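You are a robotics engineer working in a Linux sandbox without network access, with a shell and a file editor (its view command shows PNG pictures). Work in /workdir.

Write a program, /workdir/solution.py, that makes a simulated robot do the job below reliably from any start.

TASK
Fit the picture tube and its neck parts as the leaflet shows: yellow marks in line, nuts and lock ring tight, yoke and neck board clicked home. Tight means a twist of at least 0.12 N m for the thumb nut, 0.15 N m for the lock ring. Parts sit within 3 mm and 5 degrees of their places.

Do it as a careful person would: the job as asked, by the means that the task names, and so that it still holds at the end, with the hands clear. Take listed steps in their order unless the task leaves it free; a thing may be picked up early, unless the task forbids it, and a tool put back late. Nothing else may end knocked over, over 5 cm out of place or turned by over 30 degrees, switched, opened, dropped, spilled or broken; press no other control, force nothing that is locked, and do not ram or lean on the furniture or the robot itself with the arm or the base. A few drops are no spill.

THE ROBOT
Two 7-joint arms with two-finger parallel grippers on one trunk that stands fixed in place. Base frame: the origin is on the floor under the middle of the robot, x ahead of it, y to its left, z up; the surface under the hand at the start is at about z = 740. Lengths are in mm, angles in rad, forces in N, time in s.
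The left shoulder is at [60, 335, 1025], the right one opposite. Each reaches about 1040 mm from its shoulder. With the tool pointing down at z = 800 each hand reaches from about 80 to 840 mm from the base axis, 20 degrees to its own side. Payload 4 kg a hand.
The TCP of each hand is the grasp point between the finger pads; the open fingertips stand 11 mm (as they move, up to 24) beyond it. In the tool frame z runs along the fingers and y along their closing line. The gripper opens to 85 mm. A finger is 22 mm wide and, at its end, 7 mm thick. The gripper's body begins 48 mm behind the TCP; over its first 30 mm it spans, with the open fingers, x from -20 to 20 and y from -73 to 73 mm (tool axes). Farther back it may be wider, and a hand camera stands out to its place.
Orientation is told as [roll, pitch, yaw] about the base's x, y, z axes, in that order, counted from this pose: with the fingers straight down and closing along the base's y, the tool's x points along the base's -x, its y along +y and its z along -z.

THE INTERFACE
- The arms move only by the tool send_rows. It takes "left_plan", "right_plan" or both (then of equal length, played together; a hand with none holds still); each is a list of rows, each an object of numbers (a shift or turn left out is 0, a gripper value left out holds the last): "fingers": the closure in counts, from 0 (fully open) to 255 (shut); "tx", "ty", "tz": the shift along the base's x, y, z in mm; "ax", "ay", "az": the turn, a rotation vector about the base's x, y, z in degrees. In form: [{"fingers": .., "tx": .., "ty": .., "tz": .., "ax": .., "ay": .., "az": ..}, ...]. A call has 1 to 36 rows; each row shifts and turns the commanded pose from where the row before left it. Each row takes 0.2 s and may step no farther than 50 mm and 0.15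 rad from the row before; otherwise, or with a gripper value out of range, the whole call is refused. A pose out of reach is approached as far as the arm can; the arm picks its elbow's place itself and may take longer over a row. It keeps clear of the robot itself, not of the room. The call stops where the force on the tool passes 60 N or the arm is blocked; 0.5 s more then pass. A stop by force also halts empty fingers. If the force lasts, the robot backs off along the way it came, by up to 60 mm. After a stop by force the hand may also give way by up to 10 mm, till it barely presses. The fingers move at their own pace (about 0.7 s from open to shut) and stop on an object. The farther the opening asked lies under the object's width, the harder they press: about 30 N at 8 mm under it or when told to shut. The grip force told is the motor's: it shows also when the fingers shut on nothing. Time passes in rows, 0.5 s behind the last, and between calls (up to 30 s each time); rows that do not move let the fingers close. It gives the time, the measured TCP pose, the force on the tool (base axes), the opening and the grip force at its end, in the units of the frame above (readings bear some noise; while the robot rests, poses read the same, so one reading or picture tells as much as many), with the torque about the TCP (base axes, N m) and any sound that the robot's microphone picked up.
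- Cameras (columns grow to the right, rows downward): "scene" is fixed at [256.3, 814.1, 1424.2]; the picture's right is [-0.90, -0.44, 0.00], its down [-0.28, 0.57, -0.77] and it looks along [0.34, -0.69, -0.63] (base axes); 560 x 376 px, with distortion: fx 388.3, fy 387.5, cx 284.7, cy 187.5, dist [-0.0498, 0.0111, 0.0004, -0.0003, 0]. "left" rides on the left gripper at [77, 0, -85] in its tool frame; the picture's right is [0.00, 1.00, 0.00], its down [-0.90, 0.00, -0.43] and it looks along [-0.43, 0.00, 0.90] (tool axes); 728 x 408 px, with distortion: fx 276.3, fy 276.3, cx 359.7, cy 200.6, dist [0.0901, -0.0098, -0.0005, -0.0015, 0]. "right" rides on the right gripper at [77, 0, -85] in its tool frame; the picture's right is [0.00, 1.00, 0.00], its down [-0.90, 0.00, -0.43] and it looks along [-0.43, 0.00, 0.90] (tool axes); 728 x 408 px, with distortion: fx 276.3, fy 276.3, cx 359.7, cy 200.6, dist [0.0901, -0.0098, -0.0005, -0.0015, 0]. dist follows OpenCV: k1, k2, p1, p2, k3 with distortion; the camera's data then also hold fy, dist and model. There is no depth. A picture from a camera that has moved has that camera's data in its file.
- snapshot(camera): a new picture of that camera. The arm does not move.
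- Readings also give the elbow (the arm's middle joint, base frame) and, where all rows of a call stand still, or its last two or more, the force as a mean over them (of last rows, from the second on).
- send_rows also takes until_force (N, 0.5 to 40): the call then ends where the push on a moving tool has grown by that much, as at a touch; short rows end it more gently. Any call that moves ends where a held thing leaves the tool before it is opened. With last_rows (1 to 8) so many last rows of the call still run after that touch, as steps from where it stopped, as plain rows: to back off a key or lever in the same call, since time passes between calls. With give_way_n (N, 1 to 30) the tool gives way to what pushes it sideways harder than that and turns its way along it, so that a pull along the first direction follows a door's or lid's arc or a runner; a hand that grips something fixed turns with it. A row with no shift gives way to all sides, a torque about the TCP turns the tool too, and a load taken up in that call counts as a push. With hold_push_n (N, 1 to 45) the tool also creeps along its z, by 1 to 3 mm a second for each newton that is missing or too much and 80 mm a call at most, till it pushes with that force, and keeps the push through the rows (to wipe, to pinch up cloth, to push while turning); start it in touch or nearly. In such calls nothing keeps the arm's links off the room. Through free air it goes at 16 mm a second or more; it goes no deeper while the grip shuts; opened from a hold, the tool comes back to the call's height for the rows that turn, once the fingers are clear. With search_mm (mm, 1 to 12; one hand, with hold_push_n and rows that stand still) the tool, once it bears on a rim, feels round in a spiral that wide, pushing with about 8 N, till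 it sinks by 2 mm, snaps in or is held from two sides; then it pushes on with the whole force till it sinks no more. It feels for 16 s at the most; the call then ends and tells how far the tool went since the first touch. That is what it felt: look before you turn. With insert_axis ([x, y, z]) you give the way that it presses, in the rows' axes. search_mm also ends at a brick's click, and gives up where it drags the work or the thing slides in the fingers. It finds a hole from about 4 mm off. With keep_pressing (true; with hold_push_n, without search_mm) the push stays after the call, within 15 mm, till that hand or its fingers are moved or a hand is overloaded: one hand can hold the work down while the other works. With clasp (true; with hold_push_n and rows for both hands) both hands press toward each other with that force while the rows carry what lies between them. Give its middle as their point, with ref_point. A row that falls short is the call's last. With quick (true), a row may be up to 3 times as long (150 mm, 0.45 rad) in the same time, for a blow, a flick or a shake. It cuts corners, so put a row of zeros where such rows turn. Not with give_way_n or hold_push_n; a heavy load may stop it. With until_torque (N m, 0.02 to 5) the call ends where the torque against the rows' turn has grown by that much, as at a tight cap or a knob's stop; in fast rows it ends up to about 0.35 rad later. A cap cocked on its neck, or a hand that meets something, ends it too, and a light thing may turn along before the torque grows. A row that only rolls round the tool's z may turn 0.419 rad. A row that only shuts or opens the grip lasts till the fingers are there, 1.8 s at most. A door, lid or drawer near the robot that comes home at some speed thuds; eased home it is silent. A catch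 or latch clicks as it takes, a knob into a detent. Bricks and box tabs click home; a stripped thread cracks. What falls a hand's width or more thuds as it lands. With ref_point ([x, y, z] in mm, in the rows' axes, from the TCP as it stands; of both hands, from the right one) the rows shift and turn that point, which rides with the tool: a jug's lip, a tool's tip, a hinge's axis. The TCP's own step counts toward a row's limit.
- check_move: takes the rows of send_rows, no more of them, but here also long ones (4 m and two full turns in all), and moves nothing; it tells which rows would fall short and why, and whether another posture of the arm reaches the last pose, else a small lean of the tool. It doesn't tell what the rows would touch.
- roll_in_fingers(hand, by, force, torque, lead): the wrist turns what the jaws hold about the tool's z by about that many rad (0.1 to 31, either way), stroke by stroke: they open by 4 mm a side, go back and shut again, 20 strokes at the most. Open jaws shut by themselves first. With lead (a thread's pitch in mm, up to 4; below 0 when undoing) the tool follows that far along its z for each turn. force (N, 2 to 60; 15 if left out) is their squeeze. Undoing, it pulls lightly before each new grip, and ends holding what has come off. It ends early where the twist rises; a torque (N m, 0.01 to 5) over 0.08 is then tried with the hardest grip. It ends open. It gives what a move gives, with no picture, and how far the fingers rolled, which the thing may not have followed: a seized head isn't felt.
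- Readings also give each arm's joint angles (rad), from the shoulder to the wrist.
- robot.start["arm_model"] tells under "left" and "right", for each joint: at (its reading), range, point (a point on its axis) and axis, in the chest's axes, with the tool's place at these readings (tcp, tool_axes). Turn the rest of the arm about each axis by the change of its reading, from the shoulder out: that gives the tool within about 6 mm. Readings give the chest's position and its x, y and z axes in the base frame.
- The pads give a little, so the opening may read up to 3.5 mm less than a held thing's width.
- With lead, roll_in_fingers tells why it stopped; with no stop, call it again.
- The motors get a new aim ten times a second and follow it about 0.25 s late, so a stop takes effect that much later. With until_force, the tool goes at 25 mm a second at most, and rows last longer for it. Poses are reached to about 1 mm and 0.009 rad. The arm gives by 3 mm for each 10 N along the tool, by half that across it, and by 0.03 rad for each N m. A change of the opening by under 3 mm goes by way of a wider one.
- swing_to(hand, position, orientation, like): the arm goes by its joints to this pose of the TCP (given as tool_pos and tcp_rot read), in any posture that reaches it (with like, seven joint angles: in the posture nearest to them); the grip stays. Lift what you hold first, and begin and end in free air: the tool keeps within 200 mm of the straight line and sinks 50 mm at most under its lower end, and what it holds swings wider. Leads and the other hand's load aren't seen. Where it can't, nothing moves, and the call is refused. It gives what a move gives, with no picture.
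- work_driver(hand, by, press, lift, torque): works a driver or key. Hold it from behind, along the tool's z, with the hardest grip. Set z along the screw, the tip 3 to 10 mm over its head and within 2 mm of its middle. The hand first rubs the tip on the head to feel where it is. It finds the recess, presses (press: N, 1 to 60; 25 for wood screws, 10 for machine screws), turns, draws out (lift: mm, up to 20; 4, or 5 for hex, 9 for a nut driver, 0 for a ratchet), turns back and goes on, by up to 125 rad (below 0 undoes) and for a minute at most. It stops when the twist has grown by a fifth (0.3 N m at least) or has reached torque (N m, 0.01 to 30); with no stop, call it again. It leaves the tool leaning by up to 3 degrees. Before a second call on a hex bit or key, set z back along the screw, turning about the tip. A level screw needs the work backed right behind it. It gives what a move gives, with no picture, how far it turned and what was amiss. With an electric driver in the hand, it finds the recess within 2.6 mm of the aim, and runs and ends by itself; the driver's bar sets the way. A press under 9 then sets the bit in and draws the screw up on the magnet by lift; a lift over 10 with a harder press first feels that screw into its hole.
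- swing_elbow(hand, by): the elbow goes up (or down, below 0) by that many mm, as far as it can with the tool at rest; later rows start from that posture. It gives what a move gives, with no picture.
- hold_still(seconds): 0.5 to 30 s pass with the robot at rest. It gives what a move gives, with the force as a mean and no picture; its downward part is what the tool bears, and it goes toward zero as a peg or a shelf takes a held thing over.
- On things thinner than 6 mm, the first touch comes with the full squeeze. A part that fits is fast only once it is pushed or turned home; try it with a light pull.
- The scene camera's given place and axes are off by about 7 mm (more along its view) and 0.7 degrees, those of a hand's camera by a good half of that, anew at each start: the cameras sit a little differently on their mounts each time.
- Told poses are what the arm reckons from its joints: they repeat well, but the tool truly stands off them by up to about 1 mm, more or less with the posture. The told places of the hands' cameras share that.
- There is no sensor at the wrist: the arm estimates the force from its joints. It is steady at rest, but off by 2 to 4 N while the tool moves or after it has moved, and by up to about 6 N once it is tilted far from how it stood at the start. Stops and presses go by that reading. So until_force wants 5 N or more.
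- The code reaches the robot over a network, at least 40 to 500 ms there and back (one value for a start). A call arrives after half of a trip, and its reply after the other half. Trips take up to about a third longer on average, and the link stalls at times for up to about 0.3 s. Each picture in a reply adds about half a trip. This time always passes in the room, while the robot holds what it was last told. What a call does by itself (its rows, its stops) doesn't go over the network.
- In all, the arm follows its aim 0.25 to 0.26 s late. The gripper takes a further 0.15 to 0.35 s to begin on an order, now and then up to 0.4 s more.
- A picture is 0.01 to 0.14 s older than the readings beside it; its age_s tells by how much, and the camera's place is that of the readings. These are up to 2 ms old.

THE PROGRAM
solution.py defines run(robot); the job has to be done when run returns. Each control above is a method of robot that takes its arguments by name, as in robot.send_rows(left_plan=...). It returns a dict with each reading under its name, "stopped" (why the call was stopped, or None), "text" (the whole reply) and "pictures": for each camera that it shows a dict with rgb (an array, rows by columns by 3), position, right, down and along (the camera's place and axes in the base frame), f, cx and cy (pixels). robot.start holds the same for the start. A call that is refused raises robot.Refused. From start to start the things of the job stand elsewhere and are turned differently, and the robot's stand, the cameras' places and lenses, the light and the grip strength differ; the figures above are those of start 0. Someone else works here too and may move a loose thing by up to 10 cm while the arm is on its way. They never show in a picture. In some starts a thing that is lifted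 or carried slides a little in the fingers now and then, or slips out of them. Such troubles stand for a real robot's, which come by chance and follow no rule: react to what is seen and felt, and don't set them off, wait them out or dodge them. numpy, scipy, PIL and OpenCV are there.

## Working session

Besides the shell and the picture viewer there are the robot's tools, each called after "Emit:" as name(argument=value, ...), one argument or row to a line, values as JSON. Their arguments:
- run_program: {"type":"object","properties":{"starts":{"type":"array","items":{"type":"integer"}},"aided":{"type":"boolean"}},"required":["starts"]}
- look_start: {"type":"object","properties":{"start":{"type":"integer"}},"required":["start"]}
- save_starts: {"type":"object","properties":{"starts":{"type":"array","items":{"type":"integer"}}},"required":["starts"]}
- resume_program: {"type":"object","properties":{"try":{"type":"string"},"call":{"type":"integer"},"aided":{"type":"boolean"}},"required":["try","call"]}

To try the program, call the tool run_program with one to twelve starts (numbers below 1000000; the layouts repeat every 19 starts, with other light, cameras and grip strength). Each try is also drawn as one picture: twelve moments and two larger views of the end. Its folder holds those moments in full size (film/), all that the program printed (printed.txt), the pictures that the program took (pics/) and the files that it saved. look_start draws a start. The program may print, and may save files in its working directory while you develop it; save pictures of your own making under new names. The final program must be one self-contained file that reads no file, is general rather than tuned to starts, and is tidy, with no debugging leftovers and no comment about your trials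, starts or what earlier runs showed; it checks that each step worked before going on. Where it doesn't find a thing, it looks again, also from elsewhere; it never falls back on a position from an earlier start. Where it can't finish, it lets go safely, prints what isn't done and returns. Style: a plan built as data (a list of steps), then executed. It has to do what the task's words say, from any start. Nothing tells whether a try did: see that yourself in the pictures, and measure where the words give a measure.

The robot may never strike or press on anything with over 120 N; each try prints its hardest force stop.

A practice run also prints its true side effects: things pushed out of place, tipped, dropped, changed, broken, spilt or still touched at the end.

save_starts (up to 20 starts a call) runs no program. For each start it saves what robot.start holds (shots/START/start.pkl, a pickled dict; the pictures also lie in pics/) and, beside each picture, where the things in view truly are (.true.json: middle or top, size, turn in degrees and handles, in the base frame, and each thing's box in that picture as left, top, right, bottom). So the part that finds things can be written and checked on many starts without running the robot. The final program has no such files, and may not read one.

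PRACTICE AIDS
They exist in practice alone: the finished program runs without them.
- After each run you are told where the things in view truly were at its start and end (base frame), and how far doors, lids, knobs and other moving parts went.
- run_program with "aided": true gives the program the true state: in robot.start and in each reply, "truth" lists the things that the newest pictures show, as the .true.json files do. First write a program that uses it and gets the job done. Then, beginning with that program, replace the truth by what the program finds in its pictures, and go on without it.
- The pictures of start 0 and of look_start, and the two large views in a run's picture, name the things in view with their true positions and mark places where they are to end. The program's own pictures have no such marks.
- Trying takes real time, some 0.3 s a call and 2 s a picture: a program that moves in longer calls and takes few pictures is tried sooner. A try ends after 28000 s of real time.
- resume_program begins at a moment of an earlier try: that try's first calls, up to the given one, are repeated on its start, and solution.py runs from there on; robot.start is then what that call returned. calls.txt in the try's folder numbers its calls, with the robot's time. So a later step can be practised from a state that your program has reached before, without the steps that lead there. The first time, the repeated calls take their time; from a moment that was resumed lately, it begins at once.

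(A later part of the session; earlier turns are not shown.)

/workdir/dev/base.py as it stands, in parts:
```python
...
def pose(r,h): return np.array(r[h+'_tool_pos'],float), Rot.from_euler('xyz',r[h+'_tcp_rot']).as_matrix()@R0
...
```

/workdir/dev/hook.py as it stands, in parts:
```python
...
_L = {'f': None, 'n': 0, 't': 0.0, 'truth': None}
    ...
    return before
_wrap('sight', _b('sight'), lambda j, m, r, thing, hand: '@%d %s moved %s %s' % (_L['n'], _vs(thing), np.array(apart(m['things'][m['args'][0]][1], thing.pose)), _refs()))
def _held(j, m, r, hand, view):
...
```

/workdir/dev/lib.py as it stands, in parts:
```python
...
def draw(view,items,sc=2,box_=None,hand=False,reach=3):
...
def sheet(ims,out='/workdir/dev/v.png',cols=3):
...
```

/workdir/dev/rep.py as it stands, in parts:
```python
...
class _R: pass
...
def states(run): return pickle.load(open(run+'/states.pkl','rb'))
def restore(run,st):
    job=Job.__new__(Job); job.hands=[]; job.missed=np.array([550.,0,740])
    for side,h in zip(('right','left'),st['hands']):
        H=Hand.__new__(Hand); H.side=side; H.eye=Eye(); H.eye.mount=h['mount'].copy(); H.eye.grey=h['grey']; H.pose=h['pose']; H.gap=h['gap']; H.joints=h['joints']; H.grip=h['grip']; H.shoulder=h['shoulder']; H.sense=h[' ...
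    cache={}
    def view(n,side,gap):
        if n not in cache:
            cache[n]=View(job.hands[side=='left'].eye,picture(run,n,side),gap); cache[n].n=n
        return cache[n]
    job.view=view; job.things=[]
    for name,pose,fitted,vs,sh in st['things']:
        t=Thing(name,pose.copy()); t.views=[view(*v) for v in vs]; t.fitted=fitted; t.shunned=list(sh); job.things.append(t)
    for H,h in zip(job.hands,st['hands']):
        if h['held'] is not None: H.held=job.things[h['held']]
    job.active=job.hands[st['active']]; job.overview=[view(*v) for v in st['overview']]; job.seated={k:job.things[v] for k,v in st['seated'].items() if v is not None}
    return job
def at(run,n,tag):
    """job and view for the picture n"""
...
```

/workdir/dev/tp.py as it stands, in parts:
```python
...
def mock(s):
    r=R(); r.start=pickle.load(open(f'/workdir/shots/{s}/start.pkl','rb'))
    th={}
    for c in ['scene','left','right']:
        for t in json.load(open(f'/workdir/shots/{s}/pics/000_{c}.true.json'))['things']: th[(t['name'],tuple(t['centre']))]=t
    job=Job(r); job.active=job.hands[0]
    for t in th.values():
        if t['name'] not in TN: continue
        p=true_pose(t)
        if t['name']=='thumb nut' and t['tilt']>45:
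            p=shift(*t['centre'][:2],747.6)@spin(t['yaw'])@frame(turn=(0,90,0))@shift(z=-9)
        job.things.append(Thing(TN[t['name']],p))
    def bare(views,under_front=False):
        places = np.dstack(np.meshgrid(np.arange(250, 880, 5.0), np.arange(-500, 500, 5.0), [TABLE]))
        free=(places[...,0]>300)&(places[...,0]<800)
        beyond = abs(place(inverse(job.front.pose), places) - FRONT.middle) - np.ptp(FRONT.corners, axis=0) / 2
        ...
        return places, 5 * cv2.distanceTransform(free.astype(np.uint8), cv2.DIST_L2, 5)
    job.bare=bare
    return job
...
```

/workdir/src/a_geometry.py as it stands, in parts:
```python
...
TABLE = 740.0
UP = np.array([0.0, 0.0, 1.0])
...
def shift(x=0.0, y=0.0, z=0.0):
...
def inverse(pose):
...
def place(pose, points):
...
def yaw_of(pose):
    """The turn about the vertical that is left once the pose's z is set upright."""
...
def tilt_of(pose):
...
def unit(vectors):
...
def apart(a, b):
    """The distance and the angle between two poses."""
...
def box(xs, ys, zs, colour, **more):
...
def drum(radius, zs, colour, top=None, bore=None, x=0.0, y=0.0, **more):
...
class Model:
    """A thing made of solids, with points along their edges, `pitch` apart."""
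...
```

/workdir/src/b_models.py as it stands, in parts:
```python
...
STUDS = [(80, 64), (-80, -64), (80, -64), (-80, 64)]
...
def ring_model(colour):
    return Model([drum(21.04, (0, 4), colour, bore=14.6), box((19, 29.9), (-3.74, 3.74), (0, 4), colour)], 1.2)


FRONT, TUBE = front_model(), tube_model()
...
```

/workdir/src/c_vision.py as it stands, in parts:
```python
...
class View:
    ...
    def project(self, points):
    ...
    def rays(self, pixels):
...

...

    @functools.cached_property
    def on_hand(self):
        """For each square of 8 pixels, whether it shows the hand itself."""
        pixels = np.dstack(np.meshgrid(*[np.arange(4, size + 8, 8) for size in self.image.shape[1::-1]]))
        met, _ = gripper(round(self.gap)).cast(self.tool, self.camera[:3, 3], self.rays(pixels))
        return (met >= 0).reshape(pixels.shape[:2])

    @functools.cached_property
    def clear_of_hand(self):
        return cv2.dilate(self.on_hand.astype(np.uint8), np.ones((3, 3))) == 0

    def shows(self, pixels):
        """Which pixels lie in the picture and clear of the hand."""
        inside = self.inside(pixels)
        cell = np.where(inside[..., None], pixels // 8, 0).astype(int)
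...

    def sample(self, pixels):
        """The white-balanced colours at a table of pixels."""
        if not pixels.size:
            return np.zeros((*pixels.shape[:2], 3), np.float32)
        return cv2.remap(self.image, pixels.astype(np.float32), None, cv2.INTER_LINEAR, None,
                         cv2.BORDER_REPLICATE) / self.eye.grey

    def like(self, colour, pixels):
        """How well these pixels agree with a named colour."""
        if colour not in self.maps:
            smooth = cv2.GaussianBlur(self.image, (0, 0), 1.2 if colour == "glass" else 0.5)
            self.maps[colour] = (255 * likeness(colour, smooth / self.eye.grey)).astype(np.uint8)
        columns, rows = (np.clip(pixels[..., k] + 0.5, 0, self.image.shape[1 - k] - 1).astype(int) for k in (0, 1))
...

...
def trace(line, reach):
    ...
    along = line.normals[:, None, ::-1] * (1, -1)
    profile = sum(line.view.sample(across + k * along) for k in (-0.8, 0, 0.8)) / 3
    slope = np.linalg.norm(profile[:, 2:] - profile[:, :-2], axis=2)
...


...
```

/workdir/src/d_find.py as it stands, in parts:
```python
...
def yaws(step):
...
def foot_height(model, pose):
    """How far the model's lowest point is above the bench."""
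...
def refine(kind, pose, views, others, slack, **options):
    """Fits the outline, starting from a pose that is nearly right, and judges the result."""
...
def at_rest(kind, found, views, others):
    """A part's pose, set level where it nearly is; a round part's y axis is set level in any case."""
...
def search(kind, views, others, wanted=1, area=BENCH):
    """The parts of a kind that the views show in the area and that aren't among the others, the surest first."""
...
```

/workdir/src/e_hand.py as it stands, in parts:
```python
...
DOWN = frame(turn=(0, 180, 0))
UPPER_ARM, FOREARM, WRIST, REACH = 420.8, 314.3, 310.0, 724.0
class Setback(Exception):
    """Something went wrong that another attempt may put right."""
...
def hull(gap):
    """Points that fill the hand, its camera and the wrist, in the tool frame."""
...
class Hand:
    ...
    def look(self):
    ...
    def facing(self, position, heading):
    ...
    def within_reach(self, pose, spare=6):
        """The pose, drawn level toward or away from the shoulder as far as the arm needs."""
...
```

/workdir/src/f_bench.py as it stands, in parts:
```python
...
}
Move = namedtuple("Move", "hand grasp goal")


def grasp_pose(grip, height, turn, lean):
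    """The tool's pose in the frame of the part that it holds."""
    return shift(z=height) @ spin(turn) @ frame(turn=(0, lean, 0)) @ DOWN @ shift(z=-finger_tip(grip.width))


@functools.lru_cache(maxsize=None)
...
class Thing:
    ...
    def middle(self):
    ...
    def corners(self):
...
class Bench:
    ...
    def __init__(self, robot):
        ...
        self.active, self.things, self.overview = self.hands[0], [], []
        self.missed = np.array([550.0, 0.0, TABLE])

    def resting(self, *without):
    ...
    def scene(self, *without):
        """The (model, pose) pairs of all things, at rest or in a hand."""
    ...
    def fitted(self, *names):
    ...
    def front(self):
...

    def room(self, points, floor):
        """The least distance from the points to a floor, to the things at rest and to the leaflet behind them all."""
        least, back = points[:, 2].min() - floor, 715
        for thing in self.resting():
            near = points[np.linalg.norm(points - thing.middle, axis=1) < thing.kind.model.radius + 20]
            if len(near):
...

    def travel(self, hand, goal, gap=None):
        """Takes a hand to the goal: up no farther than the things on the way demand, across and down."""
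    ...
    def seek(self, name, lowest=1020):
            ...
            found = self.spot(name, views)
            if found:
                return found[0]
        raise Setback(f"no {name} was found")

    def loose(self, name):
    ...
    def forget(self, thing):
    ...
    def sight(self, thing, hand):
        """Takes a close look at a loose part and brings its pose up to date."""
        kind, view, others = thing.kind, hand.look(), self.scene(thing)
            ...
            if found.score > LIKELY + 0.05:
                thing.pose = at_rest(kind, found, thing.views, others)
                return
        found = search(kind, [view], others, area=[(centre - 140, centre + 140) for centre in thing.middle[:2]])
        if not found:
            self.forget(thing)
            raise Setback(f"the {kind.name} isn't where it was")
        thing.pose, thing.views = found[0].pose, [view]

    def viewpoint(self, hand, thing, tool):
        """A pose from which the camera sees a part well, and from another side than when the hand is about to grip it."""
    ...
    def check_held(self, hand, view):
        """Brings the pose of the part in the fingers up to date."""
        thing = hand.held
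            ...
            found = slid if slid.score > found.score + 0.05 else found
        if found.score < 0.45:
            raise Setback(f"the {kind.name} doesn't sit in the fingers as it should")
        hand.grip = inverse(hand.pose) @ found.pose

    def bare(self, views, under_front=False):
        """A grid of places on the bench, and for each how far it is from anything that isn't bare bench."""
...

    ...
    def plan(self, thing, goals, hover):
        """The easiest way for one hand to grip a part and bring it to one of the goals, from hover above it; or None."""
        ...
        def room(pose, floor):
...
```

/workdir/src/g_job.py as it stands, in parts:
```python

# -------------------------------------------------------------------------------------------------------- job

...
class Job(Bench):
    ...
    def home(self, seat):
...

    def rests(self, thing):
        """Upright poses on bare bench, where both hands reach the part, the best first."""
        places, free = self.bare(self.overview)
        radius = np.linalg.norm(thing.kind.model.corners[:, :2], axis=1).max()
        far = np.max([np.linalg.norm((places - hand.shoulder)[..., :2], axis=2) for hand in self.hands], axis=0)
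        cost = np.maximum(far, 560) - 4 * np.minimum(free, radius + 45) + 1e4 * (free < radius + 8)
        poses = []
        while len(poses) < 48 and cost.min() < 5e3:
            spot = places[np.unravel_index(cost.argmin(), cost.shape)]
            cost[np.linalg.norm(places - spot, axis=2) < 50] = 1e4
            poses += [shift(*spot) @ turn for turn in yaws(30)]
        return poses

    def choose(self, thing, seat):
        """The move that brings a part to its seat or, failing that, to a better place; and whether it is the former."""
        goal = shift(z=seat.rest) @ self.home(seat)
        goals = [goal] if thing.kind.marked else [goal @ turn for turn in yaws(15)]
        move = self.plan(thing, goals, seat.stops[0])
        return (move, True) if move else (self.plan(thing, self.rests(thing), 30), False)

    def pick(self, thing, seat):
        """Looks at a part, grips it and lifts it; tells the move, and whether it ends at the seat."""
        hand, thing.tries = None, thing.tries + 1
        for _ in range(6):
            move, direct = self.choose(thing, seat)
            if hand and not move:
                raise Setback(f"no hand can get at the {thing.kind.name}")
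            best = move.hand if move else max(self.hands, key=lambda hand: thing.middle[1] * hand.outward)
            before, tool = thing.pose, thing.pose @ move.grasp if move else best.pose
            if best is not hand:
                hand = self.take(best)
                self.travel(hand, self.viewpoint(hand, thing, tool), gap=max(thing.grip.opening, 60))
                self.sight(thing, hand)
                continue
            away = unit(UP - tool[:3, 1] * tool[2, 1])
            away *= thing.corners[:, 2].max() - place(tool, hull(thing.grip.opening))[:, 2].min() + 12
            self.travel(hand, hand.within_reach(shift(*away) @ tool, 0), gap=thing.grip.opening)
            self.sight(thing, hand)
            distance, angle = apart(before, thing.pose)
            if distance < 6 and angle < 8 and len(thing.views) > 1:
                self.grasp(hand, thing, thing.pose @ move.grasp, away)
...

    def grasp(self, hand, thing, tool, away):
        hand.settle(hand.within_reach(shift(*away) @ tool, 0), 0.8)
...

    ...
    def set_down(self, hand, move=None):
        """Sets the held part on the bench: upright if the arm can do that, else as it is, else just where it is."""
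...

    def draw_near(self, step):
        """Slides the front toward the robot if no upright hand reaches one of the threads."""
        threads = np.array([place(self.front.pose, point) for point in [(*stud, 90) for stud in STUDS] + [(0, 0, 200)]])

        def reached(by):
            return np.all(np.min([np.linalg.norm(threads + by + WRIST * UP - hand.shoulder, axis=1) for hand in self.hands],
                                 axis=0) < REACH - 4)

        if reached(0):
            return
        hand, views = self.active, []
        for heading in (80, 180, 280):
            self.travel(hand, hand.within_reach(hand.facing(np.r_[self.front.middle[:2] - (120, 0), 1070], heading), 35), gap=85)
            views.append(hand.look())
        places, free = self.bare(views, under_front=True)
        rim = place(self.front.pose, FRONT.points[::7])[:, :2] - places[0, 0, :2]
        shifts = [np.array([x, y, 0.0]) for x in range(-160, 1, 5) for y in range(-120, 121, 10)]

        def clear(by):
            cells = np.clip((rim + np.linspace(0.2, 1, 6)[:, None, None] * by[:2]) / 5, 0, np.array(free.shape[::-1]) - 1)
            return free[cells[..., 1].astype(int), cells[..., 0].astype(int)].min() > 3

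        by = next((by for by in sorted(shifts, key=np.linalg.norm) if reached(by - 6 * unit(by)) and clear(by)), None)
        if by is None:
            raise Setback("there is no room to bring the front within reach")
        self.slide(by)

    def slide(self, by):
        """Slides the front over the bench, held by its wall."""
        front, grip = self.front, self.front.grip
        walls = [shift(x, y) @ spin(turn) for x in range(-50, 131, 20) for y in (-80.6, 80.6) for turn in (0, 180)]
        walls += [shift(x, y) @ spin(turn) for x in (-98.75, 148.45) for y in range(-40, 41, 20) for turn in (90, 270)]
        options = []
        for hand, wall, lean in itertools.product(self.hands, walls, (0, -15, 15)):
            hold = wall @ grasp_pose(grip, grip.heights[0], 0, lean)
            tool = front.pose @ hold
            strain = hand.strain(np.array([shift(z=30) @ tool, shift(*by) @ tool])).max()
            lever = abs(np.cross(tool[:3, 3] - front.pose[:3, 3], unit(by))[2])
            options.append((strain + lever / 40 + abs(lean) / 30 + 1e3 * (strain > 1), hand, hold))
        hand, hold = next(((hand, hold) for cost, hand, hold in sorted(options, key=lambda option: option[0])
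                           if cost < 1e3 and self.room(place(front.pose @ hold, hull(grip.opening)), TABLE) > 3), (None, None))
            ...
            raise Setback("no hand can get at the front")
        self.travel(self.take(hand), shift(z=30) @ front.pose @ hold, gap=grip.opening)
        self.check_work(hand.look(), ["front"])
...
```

View /workdir/dev/v.png

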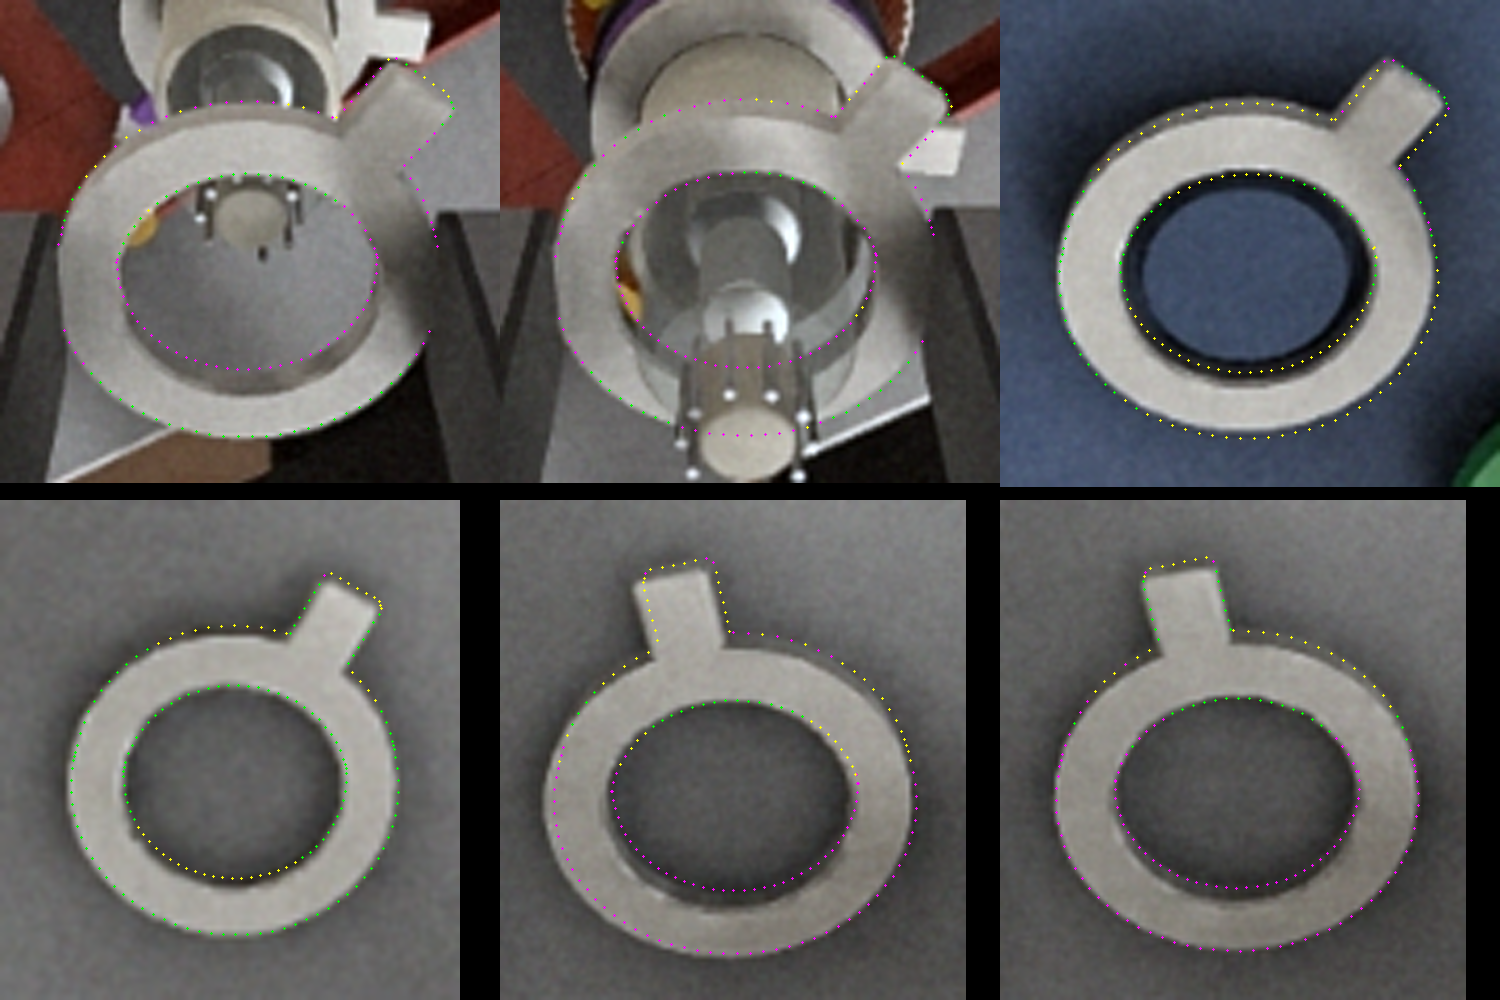

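```bash
cd /workdir && cat > dev/strokes.sh <<'EOF'
grep -E "until_torque|^STEP.*tighten" $1 | python3 -c "
import sys,re
for l in sys.stdin:
    if l.startswith('STEP'): print('\n'+l.split('#')[0],end=''); continue
    az=re.search(r'\[(.*?)\]',l).group(1).split()[-1]; g=re.search(r' g([0-9./]+) ',l).group(1); st=re.search(r'STOP stopped in row (\d+)',l)
    print('%.0f:%s%s'%(-float(az),g.split('/')[0],'!%s'%st.group(1) if st else ''),end=' ')
print(g)"
EOF
bash dev/strokes.sh runs/019_start44/log.txt; grep -v '^   #' runs/019_start44/log.txt | sed -n '/STEP nut 1 tighten/,/STEP white ring 1/p' | grep -E "STEP|seated|straight|SETB" | cut -c1-200; sed -n '/STEP nut 3 fit/,/SETBACK/p' runs/019_start20/log.txt | tail -6 | cut -c1-330; cat dev/t5.py
```

```text
STEP nut 1 tighten 215:14.8 215:14.8 215:14.8 215:14.8 215:14.8 215:14.8 215:14.8 215:14.8 215:14.8 215:14.8!23 11:15.6 
STEP nut 2 tighten 300:14.8 300:16.0 300:15.2 300:14.8 300:16.0 300:14.8 300:15.6 194:14.8 11:15.6 11:16.0 11:15.6 11:14.8 11:15.6 
STEP nut 3 tighten 285:14.8 285:14.8 285:14.8 285:14.8 285:14.8 285:14.8 285:14.8 285:14.8 11:15.2 11:14.8 11:15.2 11:16.0 11:16.0 11:15.6 11:15.2 11:15.6 11:16.0 
STEP nut 4 tighten 240:14.8 240:15.6 240:16.0 240:14.8 240:14.8 240:14.8 240:15.6 240:16.0 240:14.8 133:15.6 11:16.0 11:15.6 11:14.8 11:15.2!4 11:15.2!3 15.2/23
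STEP nut 1 tighten #127 t245
   check_seated @130 nut [358.6 -54.2 782.8] y-12.0 t0.2 | err [-0.4  0.8  0.8] dy0 truetilt 0 foot 773.0 0.97(c0.99 e0.96) off [0.3 0.6] turned -0.0 cpu0.2
   check_seated @159 nut [357.7 -53.4 777.7] y-11.9 t0.2 | err [-0.3  1.6  0.7] dy0 truetilt 0 foot 768.0 0.95(c0.97 e0.97) off [0.5 0.1] turned -0.0 cpu0.2
STEP nut 2 tighten #159 t350
   check_seated @162 nut [ 494.3 -208.2  781.2] y107.9 t0.2 | err [ 0.3 -0.2 -0.8] dy0 truetilt 0 foot 773.0 0.96(c0.99 e0.95) off [0.3 0.5] turned -0.0 cpu0.2
   check_seated @194 nut [ 494.7 -208.1  776.1] y108.1 t0.1 | err [ 0.7 -0.1 -0.9] dy0 truetilt 0 foot 768.0 0.94(c0.95 e0.99) off [0.3 0.2] turned 0.0 cpu0.2
STEP nut 3 tighten #194 t485
   check_seated @197 nut [486.  -46.9 782.7] y3.1 t0.2 | err [-0.   1.1  0.7] dy-0 truetilt 0 foot 773.0 0.97(c0.98 e0.97) off [0.3 0.6] turned -0.0 cpu0.2
   check_seated @236 nut [485.3 -46.4 776.9] y3.4 t0.1 | err [ 0.3  0.6 -0.1] dy-0 truetilt 0 foot 768.0 0.96(c0.99 e0.96) off [0.4 0.4] turned -0.0 cpu0.2
STEP nut 4 tighten #236 t620
   check_seated @240 nut [ 367.8 -213.7  782. ] y-56.6 t0.0 | err [0.8 0.3 0. ] dy0 truetilt 0 foot 773.0 0.94(c0.97 e0.94) off [0.5 0.5] turned 0.0 cpu0.2
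   check_seated @277 nut [ 367.5 -214.   777. ] y-56.6 t0.1 | err [ 0.5 -0.  -0. ] dy-0 truetilt 0 foot 768.0 0.95(c0.97 e0.97) off [0.2 0.2] turned -0.0 cpu0.2
STEP yoke fit_part #277 t757
   check_seated @301 yoke [ 426.3 -130.1  863.1] y93.2 t0.2 | err [-0.7  0.9  0.1] dy0 truetilt 0 foot 826.0 0.81(c0.92 e0.75) off [0.3 0.2] turned 0.0 cpu0.2
STEP purple ring 1 fit_part #301 t803
   check_seated @317 purple ring [ 425.1 -125.9  865.1] y113.2 t0.2 | err [0.1 0.1 1.1] dy0 truetilt 0 foot 862.0 0.97(c0.98 e0.97) 0.72(c0.84 e0.70) 0.75(c0.88 e0.72) off [ 0.6 10.4] turned 0.8 cpu0.
STEP purple ring 2 fit_part #317 t829
   check_seated @338 purple ring [ 422.6 -129.5  868.6] y173.3 t0.1 | err [0.6 0.5 0.6] dy0 truetilt 0 foot 866.0 0.80(c0.93 e0.72) 0.63(c0.80 e0.57) 0.62(c0.82 e0.52) off [ 0.6 10.5] turned 0.2 cpu0.
STEP white ring 1 fit_part #338 t870
   #99 171.7 send_ l n5 [  0.3   0.2 -23.1   0.    0.   -0. ] {'until_force': 8} -> [515.6  24.8 770.9] [-0.1 24.1 89.9] F[-0.3  1.3 -0.2] T[-0.16, -0.06, 0.22] g33.9/0 q[  6  51 -25  97  -7  26  75]  
   #100 173.1 send_ l n1 [0 0 0 0 0 0] f255  -> [515.6  24.7 771.6] [-0.2 24.1 89.9] F[-0.7  0.6 -0.3] T[-0.32, -0.14, 0.12] g15.7/36 q[  6  51 -26  97  -7  26  75]  
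   #101 174.6 send_ l n4 [ 0.  0. 25.  0.  0.  0.]  -> [516.   24.9 796.6] [-0.2 24.1 89.9] F[-1.5 -0.2 -1.1] T[-0.02, -0.26, 0.07] g15.7/35 q[  5  48 -26  97  -7  29  74]  
   put
   #102 177.5 send_ l n22 [303.6  38.6  36.1   3.8  -4.3  82.7]  -> [567.6  31.5 953.7] [  1.   20.8 104.3] F[-0.1 -0.2 -1.3] T[0.01, -0.11, 0.12] g0.0/28 q[ 10  36 -19  80  -7  54  55] STOP stopped in row 10 (left hand): the held thing left the tool; the commanded  ['heard: thud']
   put SETBACK the nut slipped from the fingers @102  (np.float64(0.9407407407407408), 135)
exec(open('/workdir/dev/data.py').read())
names=sys.argv[1].split(','); sets=SETS if len(sys.argv)<3 else [SETS[int(i)] for i in sys.argv[2].split(',')]
TN={'front':'television front','tube':'picture tube','nut':'thumb nut','yoke':'deflection yoke','lock ring':'lock ring','neck board':'neck board',**{c+' ring':c+' magnet ring' for c in RINGS}}
for p in sets:
    eyes,vs,T=loadc(p)
    for n in names:
        k=KINDS[n]; tt=[t for t in T if t['name']==TN[n]]
        oth=[(TUBE,true_pose(t)) for t in T if t['name']=='picture tube' and n not in('tube','front')]
        t0=time.time(); F=search(k,vs,oth,len(tt)); o=[]
        for f in F[:len(tt)+1]:
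            m=place(f.pose,k.model.middle); d=[np.linalg.norm(m-t['centre']) for t in tt]; t=tt[np.argmin(d)]
            if min(d)<15: o.append('[%.2f c%.2f e%.2f d%.1f y%.0f t%.0f/%d]'%(f.score,f.colours,f.edges,min(d),wrap(yaw_of(f.pose)-t['yaw'])*k.marked,tilt_of(f.pose),t['tilt']))
            else: o.append('X(%.2f c%.2f e%.2f %d,%d)'%(f.score,f.colours,f.edges,*m[:2]))
        print(SETS.index(p),p[18:25],n,len(tt),' '.join(o),'%.1fs'%(time.time()-t0),flush=True)
```

```bash
cd /workdir && python3 dev/t5.py "white ring" > /tmp/w0.txt; python3 - <<'EOF'
def sub(path, old, new):
    s=open(path).read()
    assert s.count(old)==1, (path, old[:60], s.count(old))
    open(path,'w').write(s.replace(old,new))
sub('src/b_models.py','''    return Model([drum(21.04, (0, 4), colour, bore=14.6), box((19, 29.9), (-3.74, 3.74), (0, 4), colour)], 1.2)
''','''    """A magnet ring; the sides of a white one lie in shade and are of no use to the eye."""
    layers = [((0, 3.9), "clear"), ((3.9, 4), colour)] if colour == "white" else [((0, 4), colour)]
    return Model([solid for zs, tone in layers for solid in (
        drum(21.04, zs, tone, bore=14.6, traced=tone == colour),
        box((19, 29.9), (-3.74, 3.74), zs, tone, traced=tone == colour))], 1.2)
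''')
sub('src/c_vision.py','''    def sample(self, pixels):
        """The white-balanced colours at a table of pixels."""
        if not pixels.size:
            return np.zeros((*pixels.shape[:2], 3), np.float32)
        return cv2.remap(self.image, pixels.astype(np.float32), None, cv2.INTER_LINEAR, None,
                         cv2.BORDER_REPLICATE) / self.eye.grey
''','''    @functools.cached_property
    def unshaded(self):
        """The picture, brightened where the surroundings are dark: white stays white in the hand's shadow."""
        level = cv2.morphologyEx(cv2.GaussianBlur((self.image / self.eye.grey).max(axis=2), (0, 0), 1.5), cv2.MORPH_OPEN,
                                 np.ones((35, 35)))
        return self.image / np.clip(cv2.GaussianBlur(level, (0, 0), 5), 0.65, 1)[..., None]

    def sample(self, pixels, unshaded=False):
        """The white-balanced colours at a table of pixels."""
        if not pixels.size:
            return np.zeros((*pixels.shape[:2], 3), np.float32)
        return cv2.remap(self.unshaded if unshaded else self.image, pixels.astype(np.float32), None, cv2.INTER_LINEAR,
                         None, cv2.BORDER_REPLICATE) / self.eye.grey
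''')
sub('src/c_vision.py','''            smooth = cv2.GaussianBlur(self.image, (0, 0), 1.2 if colour == "glass" else 0.5)
''','''            image = self.unshaded if colour == "white" else self.image
            smooth = cv2.GaussianBlur(image, (0, 0), 1.2 if colour == "glass" else 0.5)
''')
sub('src/c_vision.py','line.view.sample(across + k * along) for','line.view.sample(across + k * along, "white" in line.inner) for')
EOF
python3 dev/t5.py "white ring" > /tmp/w1.txt; paste -d'\n' /tmp/w0.txt /tmp/w1.txt | cut -c1-170
cat > /tmp/b.py <<'EOF'
exec(open('/workdir/dev/rep.py').read())
run='/workdir/runs/019_start44'
ims=[]
for n in (354,357,376,380):
    job,v,a=at(run,n,'held'); job.scene(); th=job.active.held
    f=refine(th.kind,th.pose,[v],job.scene(th),(2,2,1,1,1,3)); print(n,f[1:],(f.pose-th.pose)[:3,3])
    ims.append(draw(v,[(th.kind.model,f.pose)],400))
for n in (343,369,386,388,394):
    job,v,a=at(run,n,'sight'); th=a[0]
    job.sight(th,job.active); print(n,th.middle,yaw_of(th.pose),refine(th.kind,th.pose,[v],job.scene(th),(.1,)*6)[1:])
    ims.append(draw(v,[(th.kind.model,th.pose)],400))
sheet(ims)
EOF
python3 /tmp/b.py
```

```text
0 start0/ white ring 2 [0.91 c0.98 e0.86 d1.6 y-0 t0/0] [0.91 c0.98 e0.84 d3.3 y-0 t0/0] 1.6s
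0 start0/ white ring 2 [0.95 c0.96 e0.99 d1.2 y0 t0/0] [0.94 c0.96 e0.96 d0.6 y-0 t0/0] 2.2s
1 start1/ white ring 2 [0.92 c0.96 e0.91 d1.4 y-0 t0/0] [0.82 c0.95 e0.73 d3.1 y-0 t0/0] 1.6s
1 start1/ white ring 2 [0.92 c0.92 e0.99 d1.4 y-1 t0/0] [0.86 c0.94 e0.85 d2.5 y0 t0/0] 2.0s
2 start3/ white ring 2 [0.92 c0.96 e0.91 d1.5 y0 t0/0] [0.90 c0.97 e0.87 d2.7 y0 t0/0] 1.5s
2 start3/ white ring 2 [0.96 c0.96 e1.00 d1.7 y0 t0/0] [0.94 c0.95 e0.96 d1.8 y0 t0/0] 1.9s
3 start7/ white ring 2 [0.89 c0.95 e0.89 d0.8 y-1 t0/0] [0.87 c0.96 e0.80 d1.2 y-0 t0/0] 1.6s
3 start7/ white ring 2 [0.93 c0.95 e0.95 d1.1 y-1 t0/0] [0.90 c0.92 e0.97 d0.7 y0 t0/0] 1.9s
4 start11 white ring 2 [0.95 c0.98 e0.93 d1.7 y0 t0/0] [0.87 c0.97 e0.80 d0.4 y-1 t0/0] 1.5s
4 start11 white ring 2 [0.93 c0.95 e0.96 d1.4 y-0 t0/0] [0.92 c0.93 e0.99 d2.1 y0 t0/0] 1.8s
5 start12 white ring 2 [0.87 c0.96 e0.81 d2.8 y-1 t0/0] [0.85 c0.96 e0.78 d3.1 y-0 t0/0] 1.8s
5 start12 white ring 2 [0.93 c0.95 e0.95 d1.7 y1 t7/0] [0.88 c0.92 e0.91 d1.9 y-0 t0/0] 2.1s
6 start13 white ring 2 [0.83 c0.95 e0.75 d0.4 y-1 t0/0] [0.83 c0.95 e0.75 d2.0 y0 t0/0] 1.5s
6 start13 white ring 2 [0.90 c0.95 e0.89 d0.5 y-1 t0/0] [0.88 c0.94 e0.88 d3.6 y0 t0/0] 1.9s
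7 start16 white ring 2 [0.93 c0.98 e0.88 d1.9 y-0 t0/0] [0.90 c0.97 e0.84 d3.0 y-0 t0/0] 1.6s
7 start16 white ring 2 [0.98 c0.98 e1.00 d2.7 y-0 t0/0] [0.96 c0.96 e1.00 d1.8 y-0 t0/0] 1.8s
8 start17 white ring 2 [0.85 c0.95 e0.79 d4.0 y0 t0/0] [0.85 c0.97 e0.75 d0.8 y-0 t0/0] 1.5s
8 start17 white ring 2 [0.91 c0.94 e0.92 d4.7 y1 t0/0] [0.88 c0.95 e0.87 d1.1 y-0 t0/0] 1.8s
9 start21 white ring 2 [0.97 c0.98 e0.96 d0.7 y-0 t0/0] [0.95 c0.97 e0.97 d0.8 y-0 t0/0] 1.5s
9 start21 white ring 2 [0.94 c0.95 e1.00 d0.8 y-0 t0/0] [0.90 c0.90 e0.98 d1.2 y-0 t0/0] 1.9s
10 start22 white ring 2 [0.91 c0.97 e0.88 d2.5 y-0 t0/0] [0.85 c0.96 e0.76 d1.4 y-0 t0/0] 1.5s
10 start22 white ring 2 [0.89 c0.93 e0.91 d2.0 y-0 t6/0] [0.86 c0.93 e0.84 d1.3 y0 t0/0] 1.8s
11 start24 white ring 2 [0.92 c0.98 e0.88 d0.8 y-0 t0/0] [0.90 c0.98 e0.84 d0.9 y-1 t0/0] 1.5s
11 start24 white ring 2 [0.97 c0.97 e1.00 d0.9 y-0 t0/0] [0.97 c0.97 e1.00 d0.5 y-0 t0/0] 1.9s
12 start25 white ring 2 [0.91 c0.97 e0.88 d1.6 y-0 t0/0] [0.88 c0.98 e0.79 d1.8 y1 t0/0] 1.5s
12 start25 white ring 2 [0.96 c0.96 e1.00 d1.0 y-0 t0/0] [0.96 c0.96 e0.99 d1.0 y1 t0/0] 1.8s
13 start26 white ring 2 [0.90 c0.95 e0.91 d1.5 y-0 t0/0] [0.86 c0.96 e0.81 d2.1 y-0 t0/0] 1.6s
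13 start26 white ring 2 [0.88 c0.88 e1.00 d1.5 y-1 t0/0] [0.87 c0.94 e0.85 d1.6 y1 t0/0] 1.8s
14 start27 white ring 2 [0.89 c0.98 e0.81 d1.9 y0 t0/0] [0.86 c0.97 e0.78 d1.8 y-0 t0/0] 1.5s
14 start27 white ring 2 [0.95 c0.95 e1.00 d0.7 y-0 t0/0] [0.91 c0.92 e0.99 d0.8 y-0 t0/0] 1.8s
15 start29 white ring 2 [0.89 c0.94 e0.89 d2.5 y0 t0/0] [0.87 c0.98 e0.77 d0.8 y-1 t0/0] 1.5s
15 start29 white ring 2 [0.94 c0.95 e0.99 d1.5 y-1 t0/0] [0.89 c0.91 e0.95 d2.5 y1 t0/0] 1.8s
354 (np.float64(0.6806036564930275), np.float64(0.7720280282607476), np.float64(0.7631578947368421)) [ 0.43 -0.67 -0.02]
357 (np.float64(0.6579961105532998), np.float64(0.7281378279219256), np.float64(0.8073394495412844)) [-0.37 -0.19  0.92]
376 (np.float64(0.6991317052870553), np.float64(0.7497934230614796), np.float64(0.8648648648648649)) [-0.34 -0.06  0.04]
380 (np.float64(0.6526461740569943), np.float64(0.7377739358905153), np.float64(0.7692307692307693)) [ 0.06  0.26 -0.22]
343 [ 330.53 -305.65  756.92] 91.795877492199 (np.float64(0.9504148847013267), np.float64(0.9777431082230901), np.float64(0.9440993788819876))
369 [ 390.21 -403.97  758.91] -87.59588545267354 (np.float64(0.9601151689057313), np.float64(0.9821505990117645), np.float64(0.9551282051282052))
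386 [597.54 -34.23 742.06] -60.5820986868261 (np.float64(0.9981908248933163), np.float64(0.9981908248933163), np.float64(1.0))
388 [597.93 -34.31 743.16] -60.4295920831554 (np.float64(0.9768639236006218), np.float64(0.9800667561370172), np.float64(0.9934640522875817))
394 [597.92 -34.38 742.98] -60.45934416225463 (np.float64(0.9841121516316805), np.float64(0.987338748850145), np.float64(0.9934640522875817))
```

View /workdir/dev/v.png

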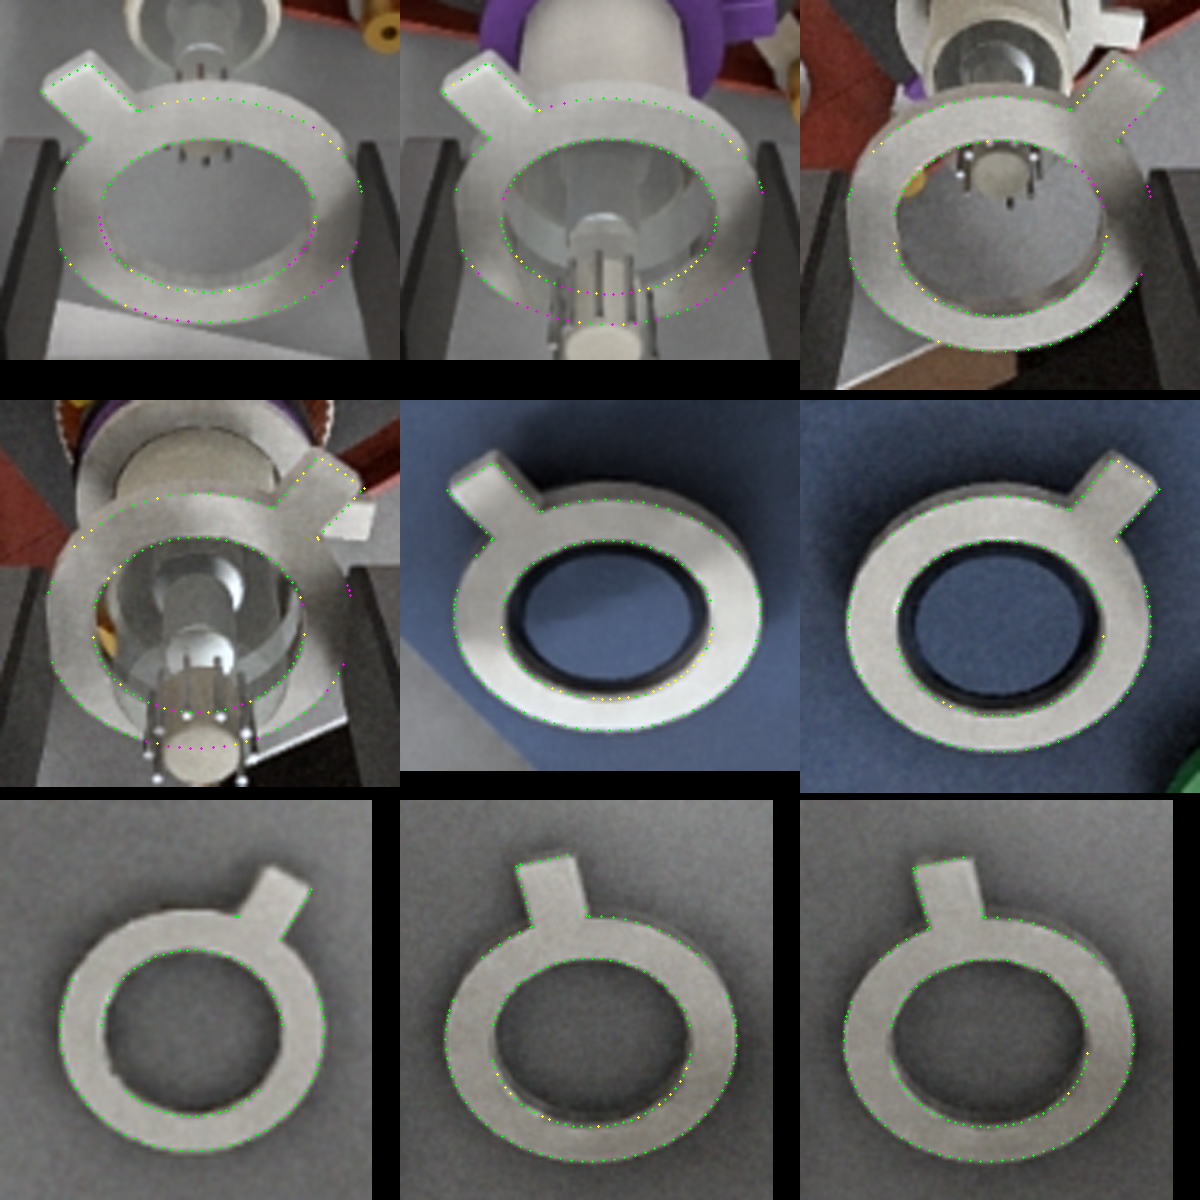

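```bash
cd /workdir && python3 - <<'EOF'
def sub(path, old, new):
    s=open(path).read()
    assert s.count(old)==1, (path, old[:60], s.count(old))
    open(path,'w').write(s.replace(old,new))
def between(path,a,b,new):
    s=open(path).read()
    i=s.index(a); j=s.index(b,i)
    open(path,'w').write(s[:i]+new+s[j:])
F,G='src/f_bench.py','src/g_job.py'
sub(F,'''        self.missed = np.array([550.0, 0.0, TABLE])
''','''        self.missed, self.reserved = np.array([550.0, 0.0, TABLE]), np.zeros((0, 3))
''')
sub(F,'''    def room(self, points, floor):
''','''    def room(self, points, floor, without=()):
''')
sub(F,'''        for thing in self.resting():
            near =''','''        for thing in self.resting(*without):
            near =''')
sub(F,'''        """Takes a close look at a loose part and brings its pose up to date."""''','''        """Takes a close look at a loose part and brings its pose up to date; tells whether it was seen."""''')
sub(F,'''                thing.pose = at_rest(kind, found, thing.views, others)
                return
''','''                thing.pose = at_rest(kind, found, thing.views, others)
                return True
''')
sub(F,'''        if not found:
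            self.forget(thing)
            raise Setback(f"the {kind.name} isn't where it was")
        thing.pose, thing.views = found[0].pose, [view]
''','''        if found:
            thing.pose, thing.views = found[0].pose, [view]
        return bool(found)
''')
sub(F,'''        """Brings the pose of the part in the fingers up to date."""''','''        """Brings the pose of the part in the fingers up to date, where the view shows it well enough."""''')
sub(F,'''        if found.score < 0.45:
            raise Setback(f"the {kind.name} doesn't sit in the fingers as it should")
        hand.grip = inverse(hand.pose) @ found.pose
''','''        if found.score > 0.45:
            hand.grip = inverse(hand.pose) @ found.pose
''')
between(F,'    def bare(','    # ---------','''    def bare(self, views, without=()):
        """For each place of GRID: how far it is from anything but bare bench and the things left out."""
        votes = 0
        for view in views:
            pixels = view.project(GRID)
            votes = votes + view.shows(pixels) * (view.like("bench", pixels) - 0.4)
        free = cv2.medianBlur((votes > 0.3).astype(np.uint8), 3) > 0
        beyond = abs(place(inverse(self.front.pose), GRID) - FRONT.middle) - np.ptp(FRONT.corners, axis=0) / 2
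        free[beyond[..., :2].max(axis=2) < 20] = self.front in without
        for thing in self.resting(*self.fitted()):
            radius = thing.kind.model.radius + 12 * (thing in without)
            free[np.linalg.norm((GRID - thing.middle)[..., :2], axis=2) < radius] = thing in without
        free[cells(self.reserved)] = False
        return 5 * cv2.distanceTransform(free.astype(np.uint8), cv2.DIST_L2, 5)

''')
sub(F,'''Move = namedtuple("Move", "hand grasp goal")
''','''Move = namedtuple("Move", "hand grasp goal")
GRID = np.dstack(np.meshgrid(np.arange(250, 880, 5.0), np.arange(-500, 500, 5.0), [TABLE]))


def cells(points):
    """The rows and columns of GRID under these points."""
    return tuple(np.clip(np.rint((points - GRID[0, 0])[:, 1::-1] / 5), 0, np.array(GRID.shape[:2]) - 1).astype(int).T)
''')
between(G,'    def rests(','    def grasp(','''    def rests(self, thing):
        """Upright poses on bare bench, where both hands reach the part, the best first."""
        free = self.bare(self.overview)
        radius = np.linalg.norm(thing.kind.model.corners[:, :2], axis=1).max()
        far = np.max([np.linalg.norm((GRID - hand.shoulder)[..., :2], axis=2) for hand in self.hands], axis=0)
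        cost = np.maximum(far, 560) - 4 * np.minimum(free, radius + 45) + 1e4 * (free < radius + 8)
        poses = []
        while len(poses) < 48 and cost.min() < 5e3:
            spot = GRID[np.unravel_index(cost.argmin(), cost.shape)]
            cost[np.linalg.norm(GRID - spot, axis=2) < 50] = 1e4
            poses += [shift(*spot) @ turn for turn in yaws(30)]
        return poses

    def choose(self, thing, seat):
        """The move that brings a part to its seat or, failing that, to a better place; and whether it is the former."""
        if seat:
            goal = shift(z=seat.rest) @ self.home(seat)
            move = self.plan(thing, [goal] if thing.kind.marked else [goal @ turn for turn in yaws(15)], seat.stops[0])
            if move:
                return move, True
        return self.plan(thing, self.rests(thing), 30), False

    def pick(self, thing, seat=None):
        """Looks at a part from a distance and from just above, grips it and lifts it; tells what choose() does.

        If only the nearer look fails, the farther one is taken again, and then counts alone.
        """
        hand, doubted, thing.tries = None, False, thing.tries + 1
        for _ in range(8):
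            move, direct = self.choose(thing, seat)
            if hand and not move:
                raise Setback(f"no hand can get at the {thing.kind.name}")
            best = move.hand if move else max(self.hands, key=lambda hand: thing.middle[1] * hand.outward)
            before, tool = thing.pose, thing.pose @ move.grasp if move else best.pose
            if best is not hand:
                hand = self.take(best)
                self.travel(hand, self.viewpoint(hand, thing, tool), gap=max(thing.grip.opening, 60))
                if not self.sight(thing, hand):
                    self.forget(thing)
                    raise Setback(f"the {thing.kind.name} isn't where it was")
                continue
            away = unit(UP - tool[:3, 1] * tool[2, 1])
            away *= thing.corners[:, 2].max() - place(tool, hull(thing.grip.opening))[:, 2].min() + 12
            self.travel(hand, hand.within_reach(shift(*away) @ tool, 0), gap=thing.grip.opening)
            if not self.sight(thing, hand) and not doubted:
                hand, doubted = None, True
                continue
            distance, angle = apart(before, thing.pose)
            if distance < 6 and angle < 8 and len(thing.views) > 1:
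                self.grasp(hand, thing, thing.pose @ move.grasp, away)
                thing.tries = 0
                return move, direct
        raise Setback(f"the {thing.kind.name} can't be made out well enough")

''')
between(G,'    def draw_near(','    def slide(','''    def draw_near(self, step):
        """Slides the front toward the robot if no upright hand reaches one of the threads; parts in its way go aside."""
        threads = place(self.front.pose, [(*stud, 90) for stud in STUDS] + [(0, 0, 200)])

        def reached(by):
            spans = [np.linalg.norm(threads + by + WRIST * UP - hand.shoulder, axis=1) for hand in self.hands]
            return np.min(spans, axis=0).max() < REACH - 4

        def track(by):
            return np.concatenate([place(self.front.pose, FRONT.points[::7]) + share * by for share in np.arange(1, 7) / 6])

        def in_the_way(by):
            return [thing for thing in movable
                    if np.linalg.norm((track(by) - thing.middle)[:, :2], axis=1).min() < thing.kind.model.radius + 8]

        if self.active.held:
            self.set_down(self.active)
        if reached(0):
            return
        hand, views, self.reserved = self.active, [], np.zeros((0, 3))
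        for heading in (80, 180, 280):
            over = np.r_[self.front.middle[:2] - (120, 0), 1070]
            self.travel(hand, hand.within_reach(hand.facing(over, heading), 35), gap=85)
            views.append(hand.look())
        movable = [thing for thing in self.resting(*self.fitted()) if foot_height(thing.kind.model, thing.pose) < 4]
        free = self.bare(views, [self.front] + movable)
        shifts = [np.array([x, y, 0.0]) for x in range(-160, 1, 5) for y in range(-120, 121, 10)]
        shifts = [by for by in shifts if reached(by - 8 * unit(by)) and free[cells(track(by))].min() > 3]
        if not shifts:
            raise Setback("there is no room to bring the front within reach")
        by = min(shifts, key=lambda by: np.linalg.norm(by) + 200 * len(in_the_way(by)))
        self.reserved = track(by)
        for thing in in_the_way(by):
            move, _ = self.pick(thing)
            self.set_down(move.hand, move)
        self.slide(by)

''')
between(G,'''        hand, hold = next(((hand, hold) for cost''','''        self.travel(self.take(hand), shift(z=30)''','''        for cost, hand, hold in sorted(options, key=lambda option: option[0]):
            body = place(front.pose @ hold, hull(grip.opening))
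            if cost < 1e3 and min(self.room(body, TABLE), self.room(body + by, TABLE, self.fitted())) > 3:
                break
        else:
            raise Setback("no hand can get at the front")
''')
sub('dev/rep.py',"job.missed=np.array([550.,0,740])","job.missed=np.array([550.,0,740]); job.reserved=np.zeros((0,3))")
between('dev/tp.py','    def bare(','    job.bare=bare','''    def bare(views,without=()):
        free=(GRID[...,0]>300)&(GRID[...,0]<800)
        beyond = abs(place(inverse(job.front.pose), GRID) - FRONT.middle) - np.ptp(FRONT.corners, axis=0) / 2
        free[beyond[..., :2].max(axis=2) < 20] = job.front in without
        for thing in job.resting(*job.fitted(),*without):
            free &= np.linalg.norm((GRID - thing.middle)[..., :2], axis=2) > thing.kind.model.radius
        return 5 * cv2.distanceTransform(free.astype(np.uint8), cv2.DIST_L2, 5)
''')
sub('dev/hook.py',"lambda j, m, r, thing, hand: '@%d %s moved %s %s' % (_L['n'],","lambda j, m, r, thing, hand: '%s@%d %s moved %s %s' % ('' if r else 'NOTSEEN ', _L['n'],")
EOF
cat > /tmp/b.py <<'EOF'
exec(open('/workdir/dev/rep.py').read())
run='/workdir/runs/019_start20'
st=[s for s in states(run) if s['tag']=='step'][-1]
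job=restore(run,st)
it=iter([148,150,152])
job.travel=lambda *a,**k:None
job.active.look=lambda:job.view(next(it),job.active.side,85)
def pick(th):
    m,d=job.choose(th,None); print('aside',th.kind.name,th.middle,m.hand.side,m.goal[:3,3]); th.pose=m.goal; return m,d
job.pick=pick; job.set_down=lambda *a:None
class Stop(Exception): pass
def take(h): 
    f=sys._getframe(1).f_locals; print('slide',f['by'],h.side,f['hold'][:3,3],tilt_of(f['hold']@DOWN),f['cost'],(job.front.pose@f['hold'])[:3,3]); raise Stop
job.take=take
t0=time.time()
try: job.draw_near(None)
except Stop: print(time.time()-t0)
EOF
python3 /tmp/b.py
```

```text
aside neck board [551.32 -39.74 753.85] left [505. 115. 740.]
slide [-105.   40.    0.] left [110.    80.6   32.09] 0.0 3.0541190082726932 [703.67 145.95 771.57]
1.48553466796875
```

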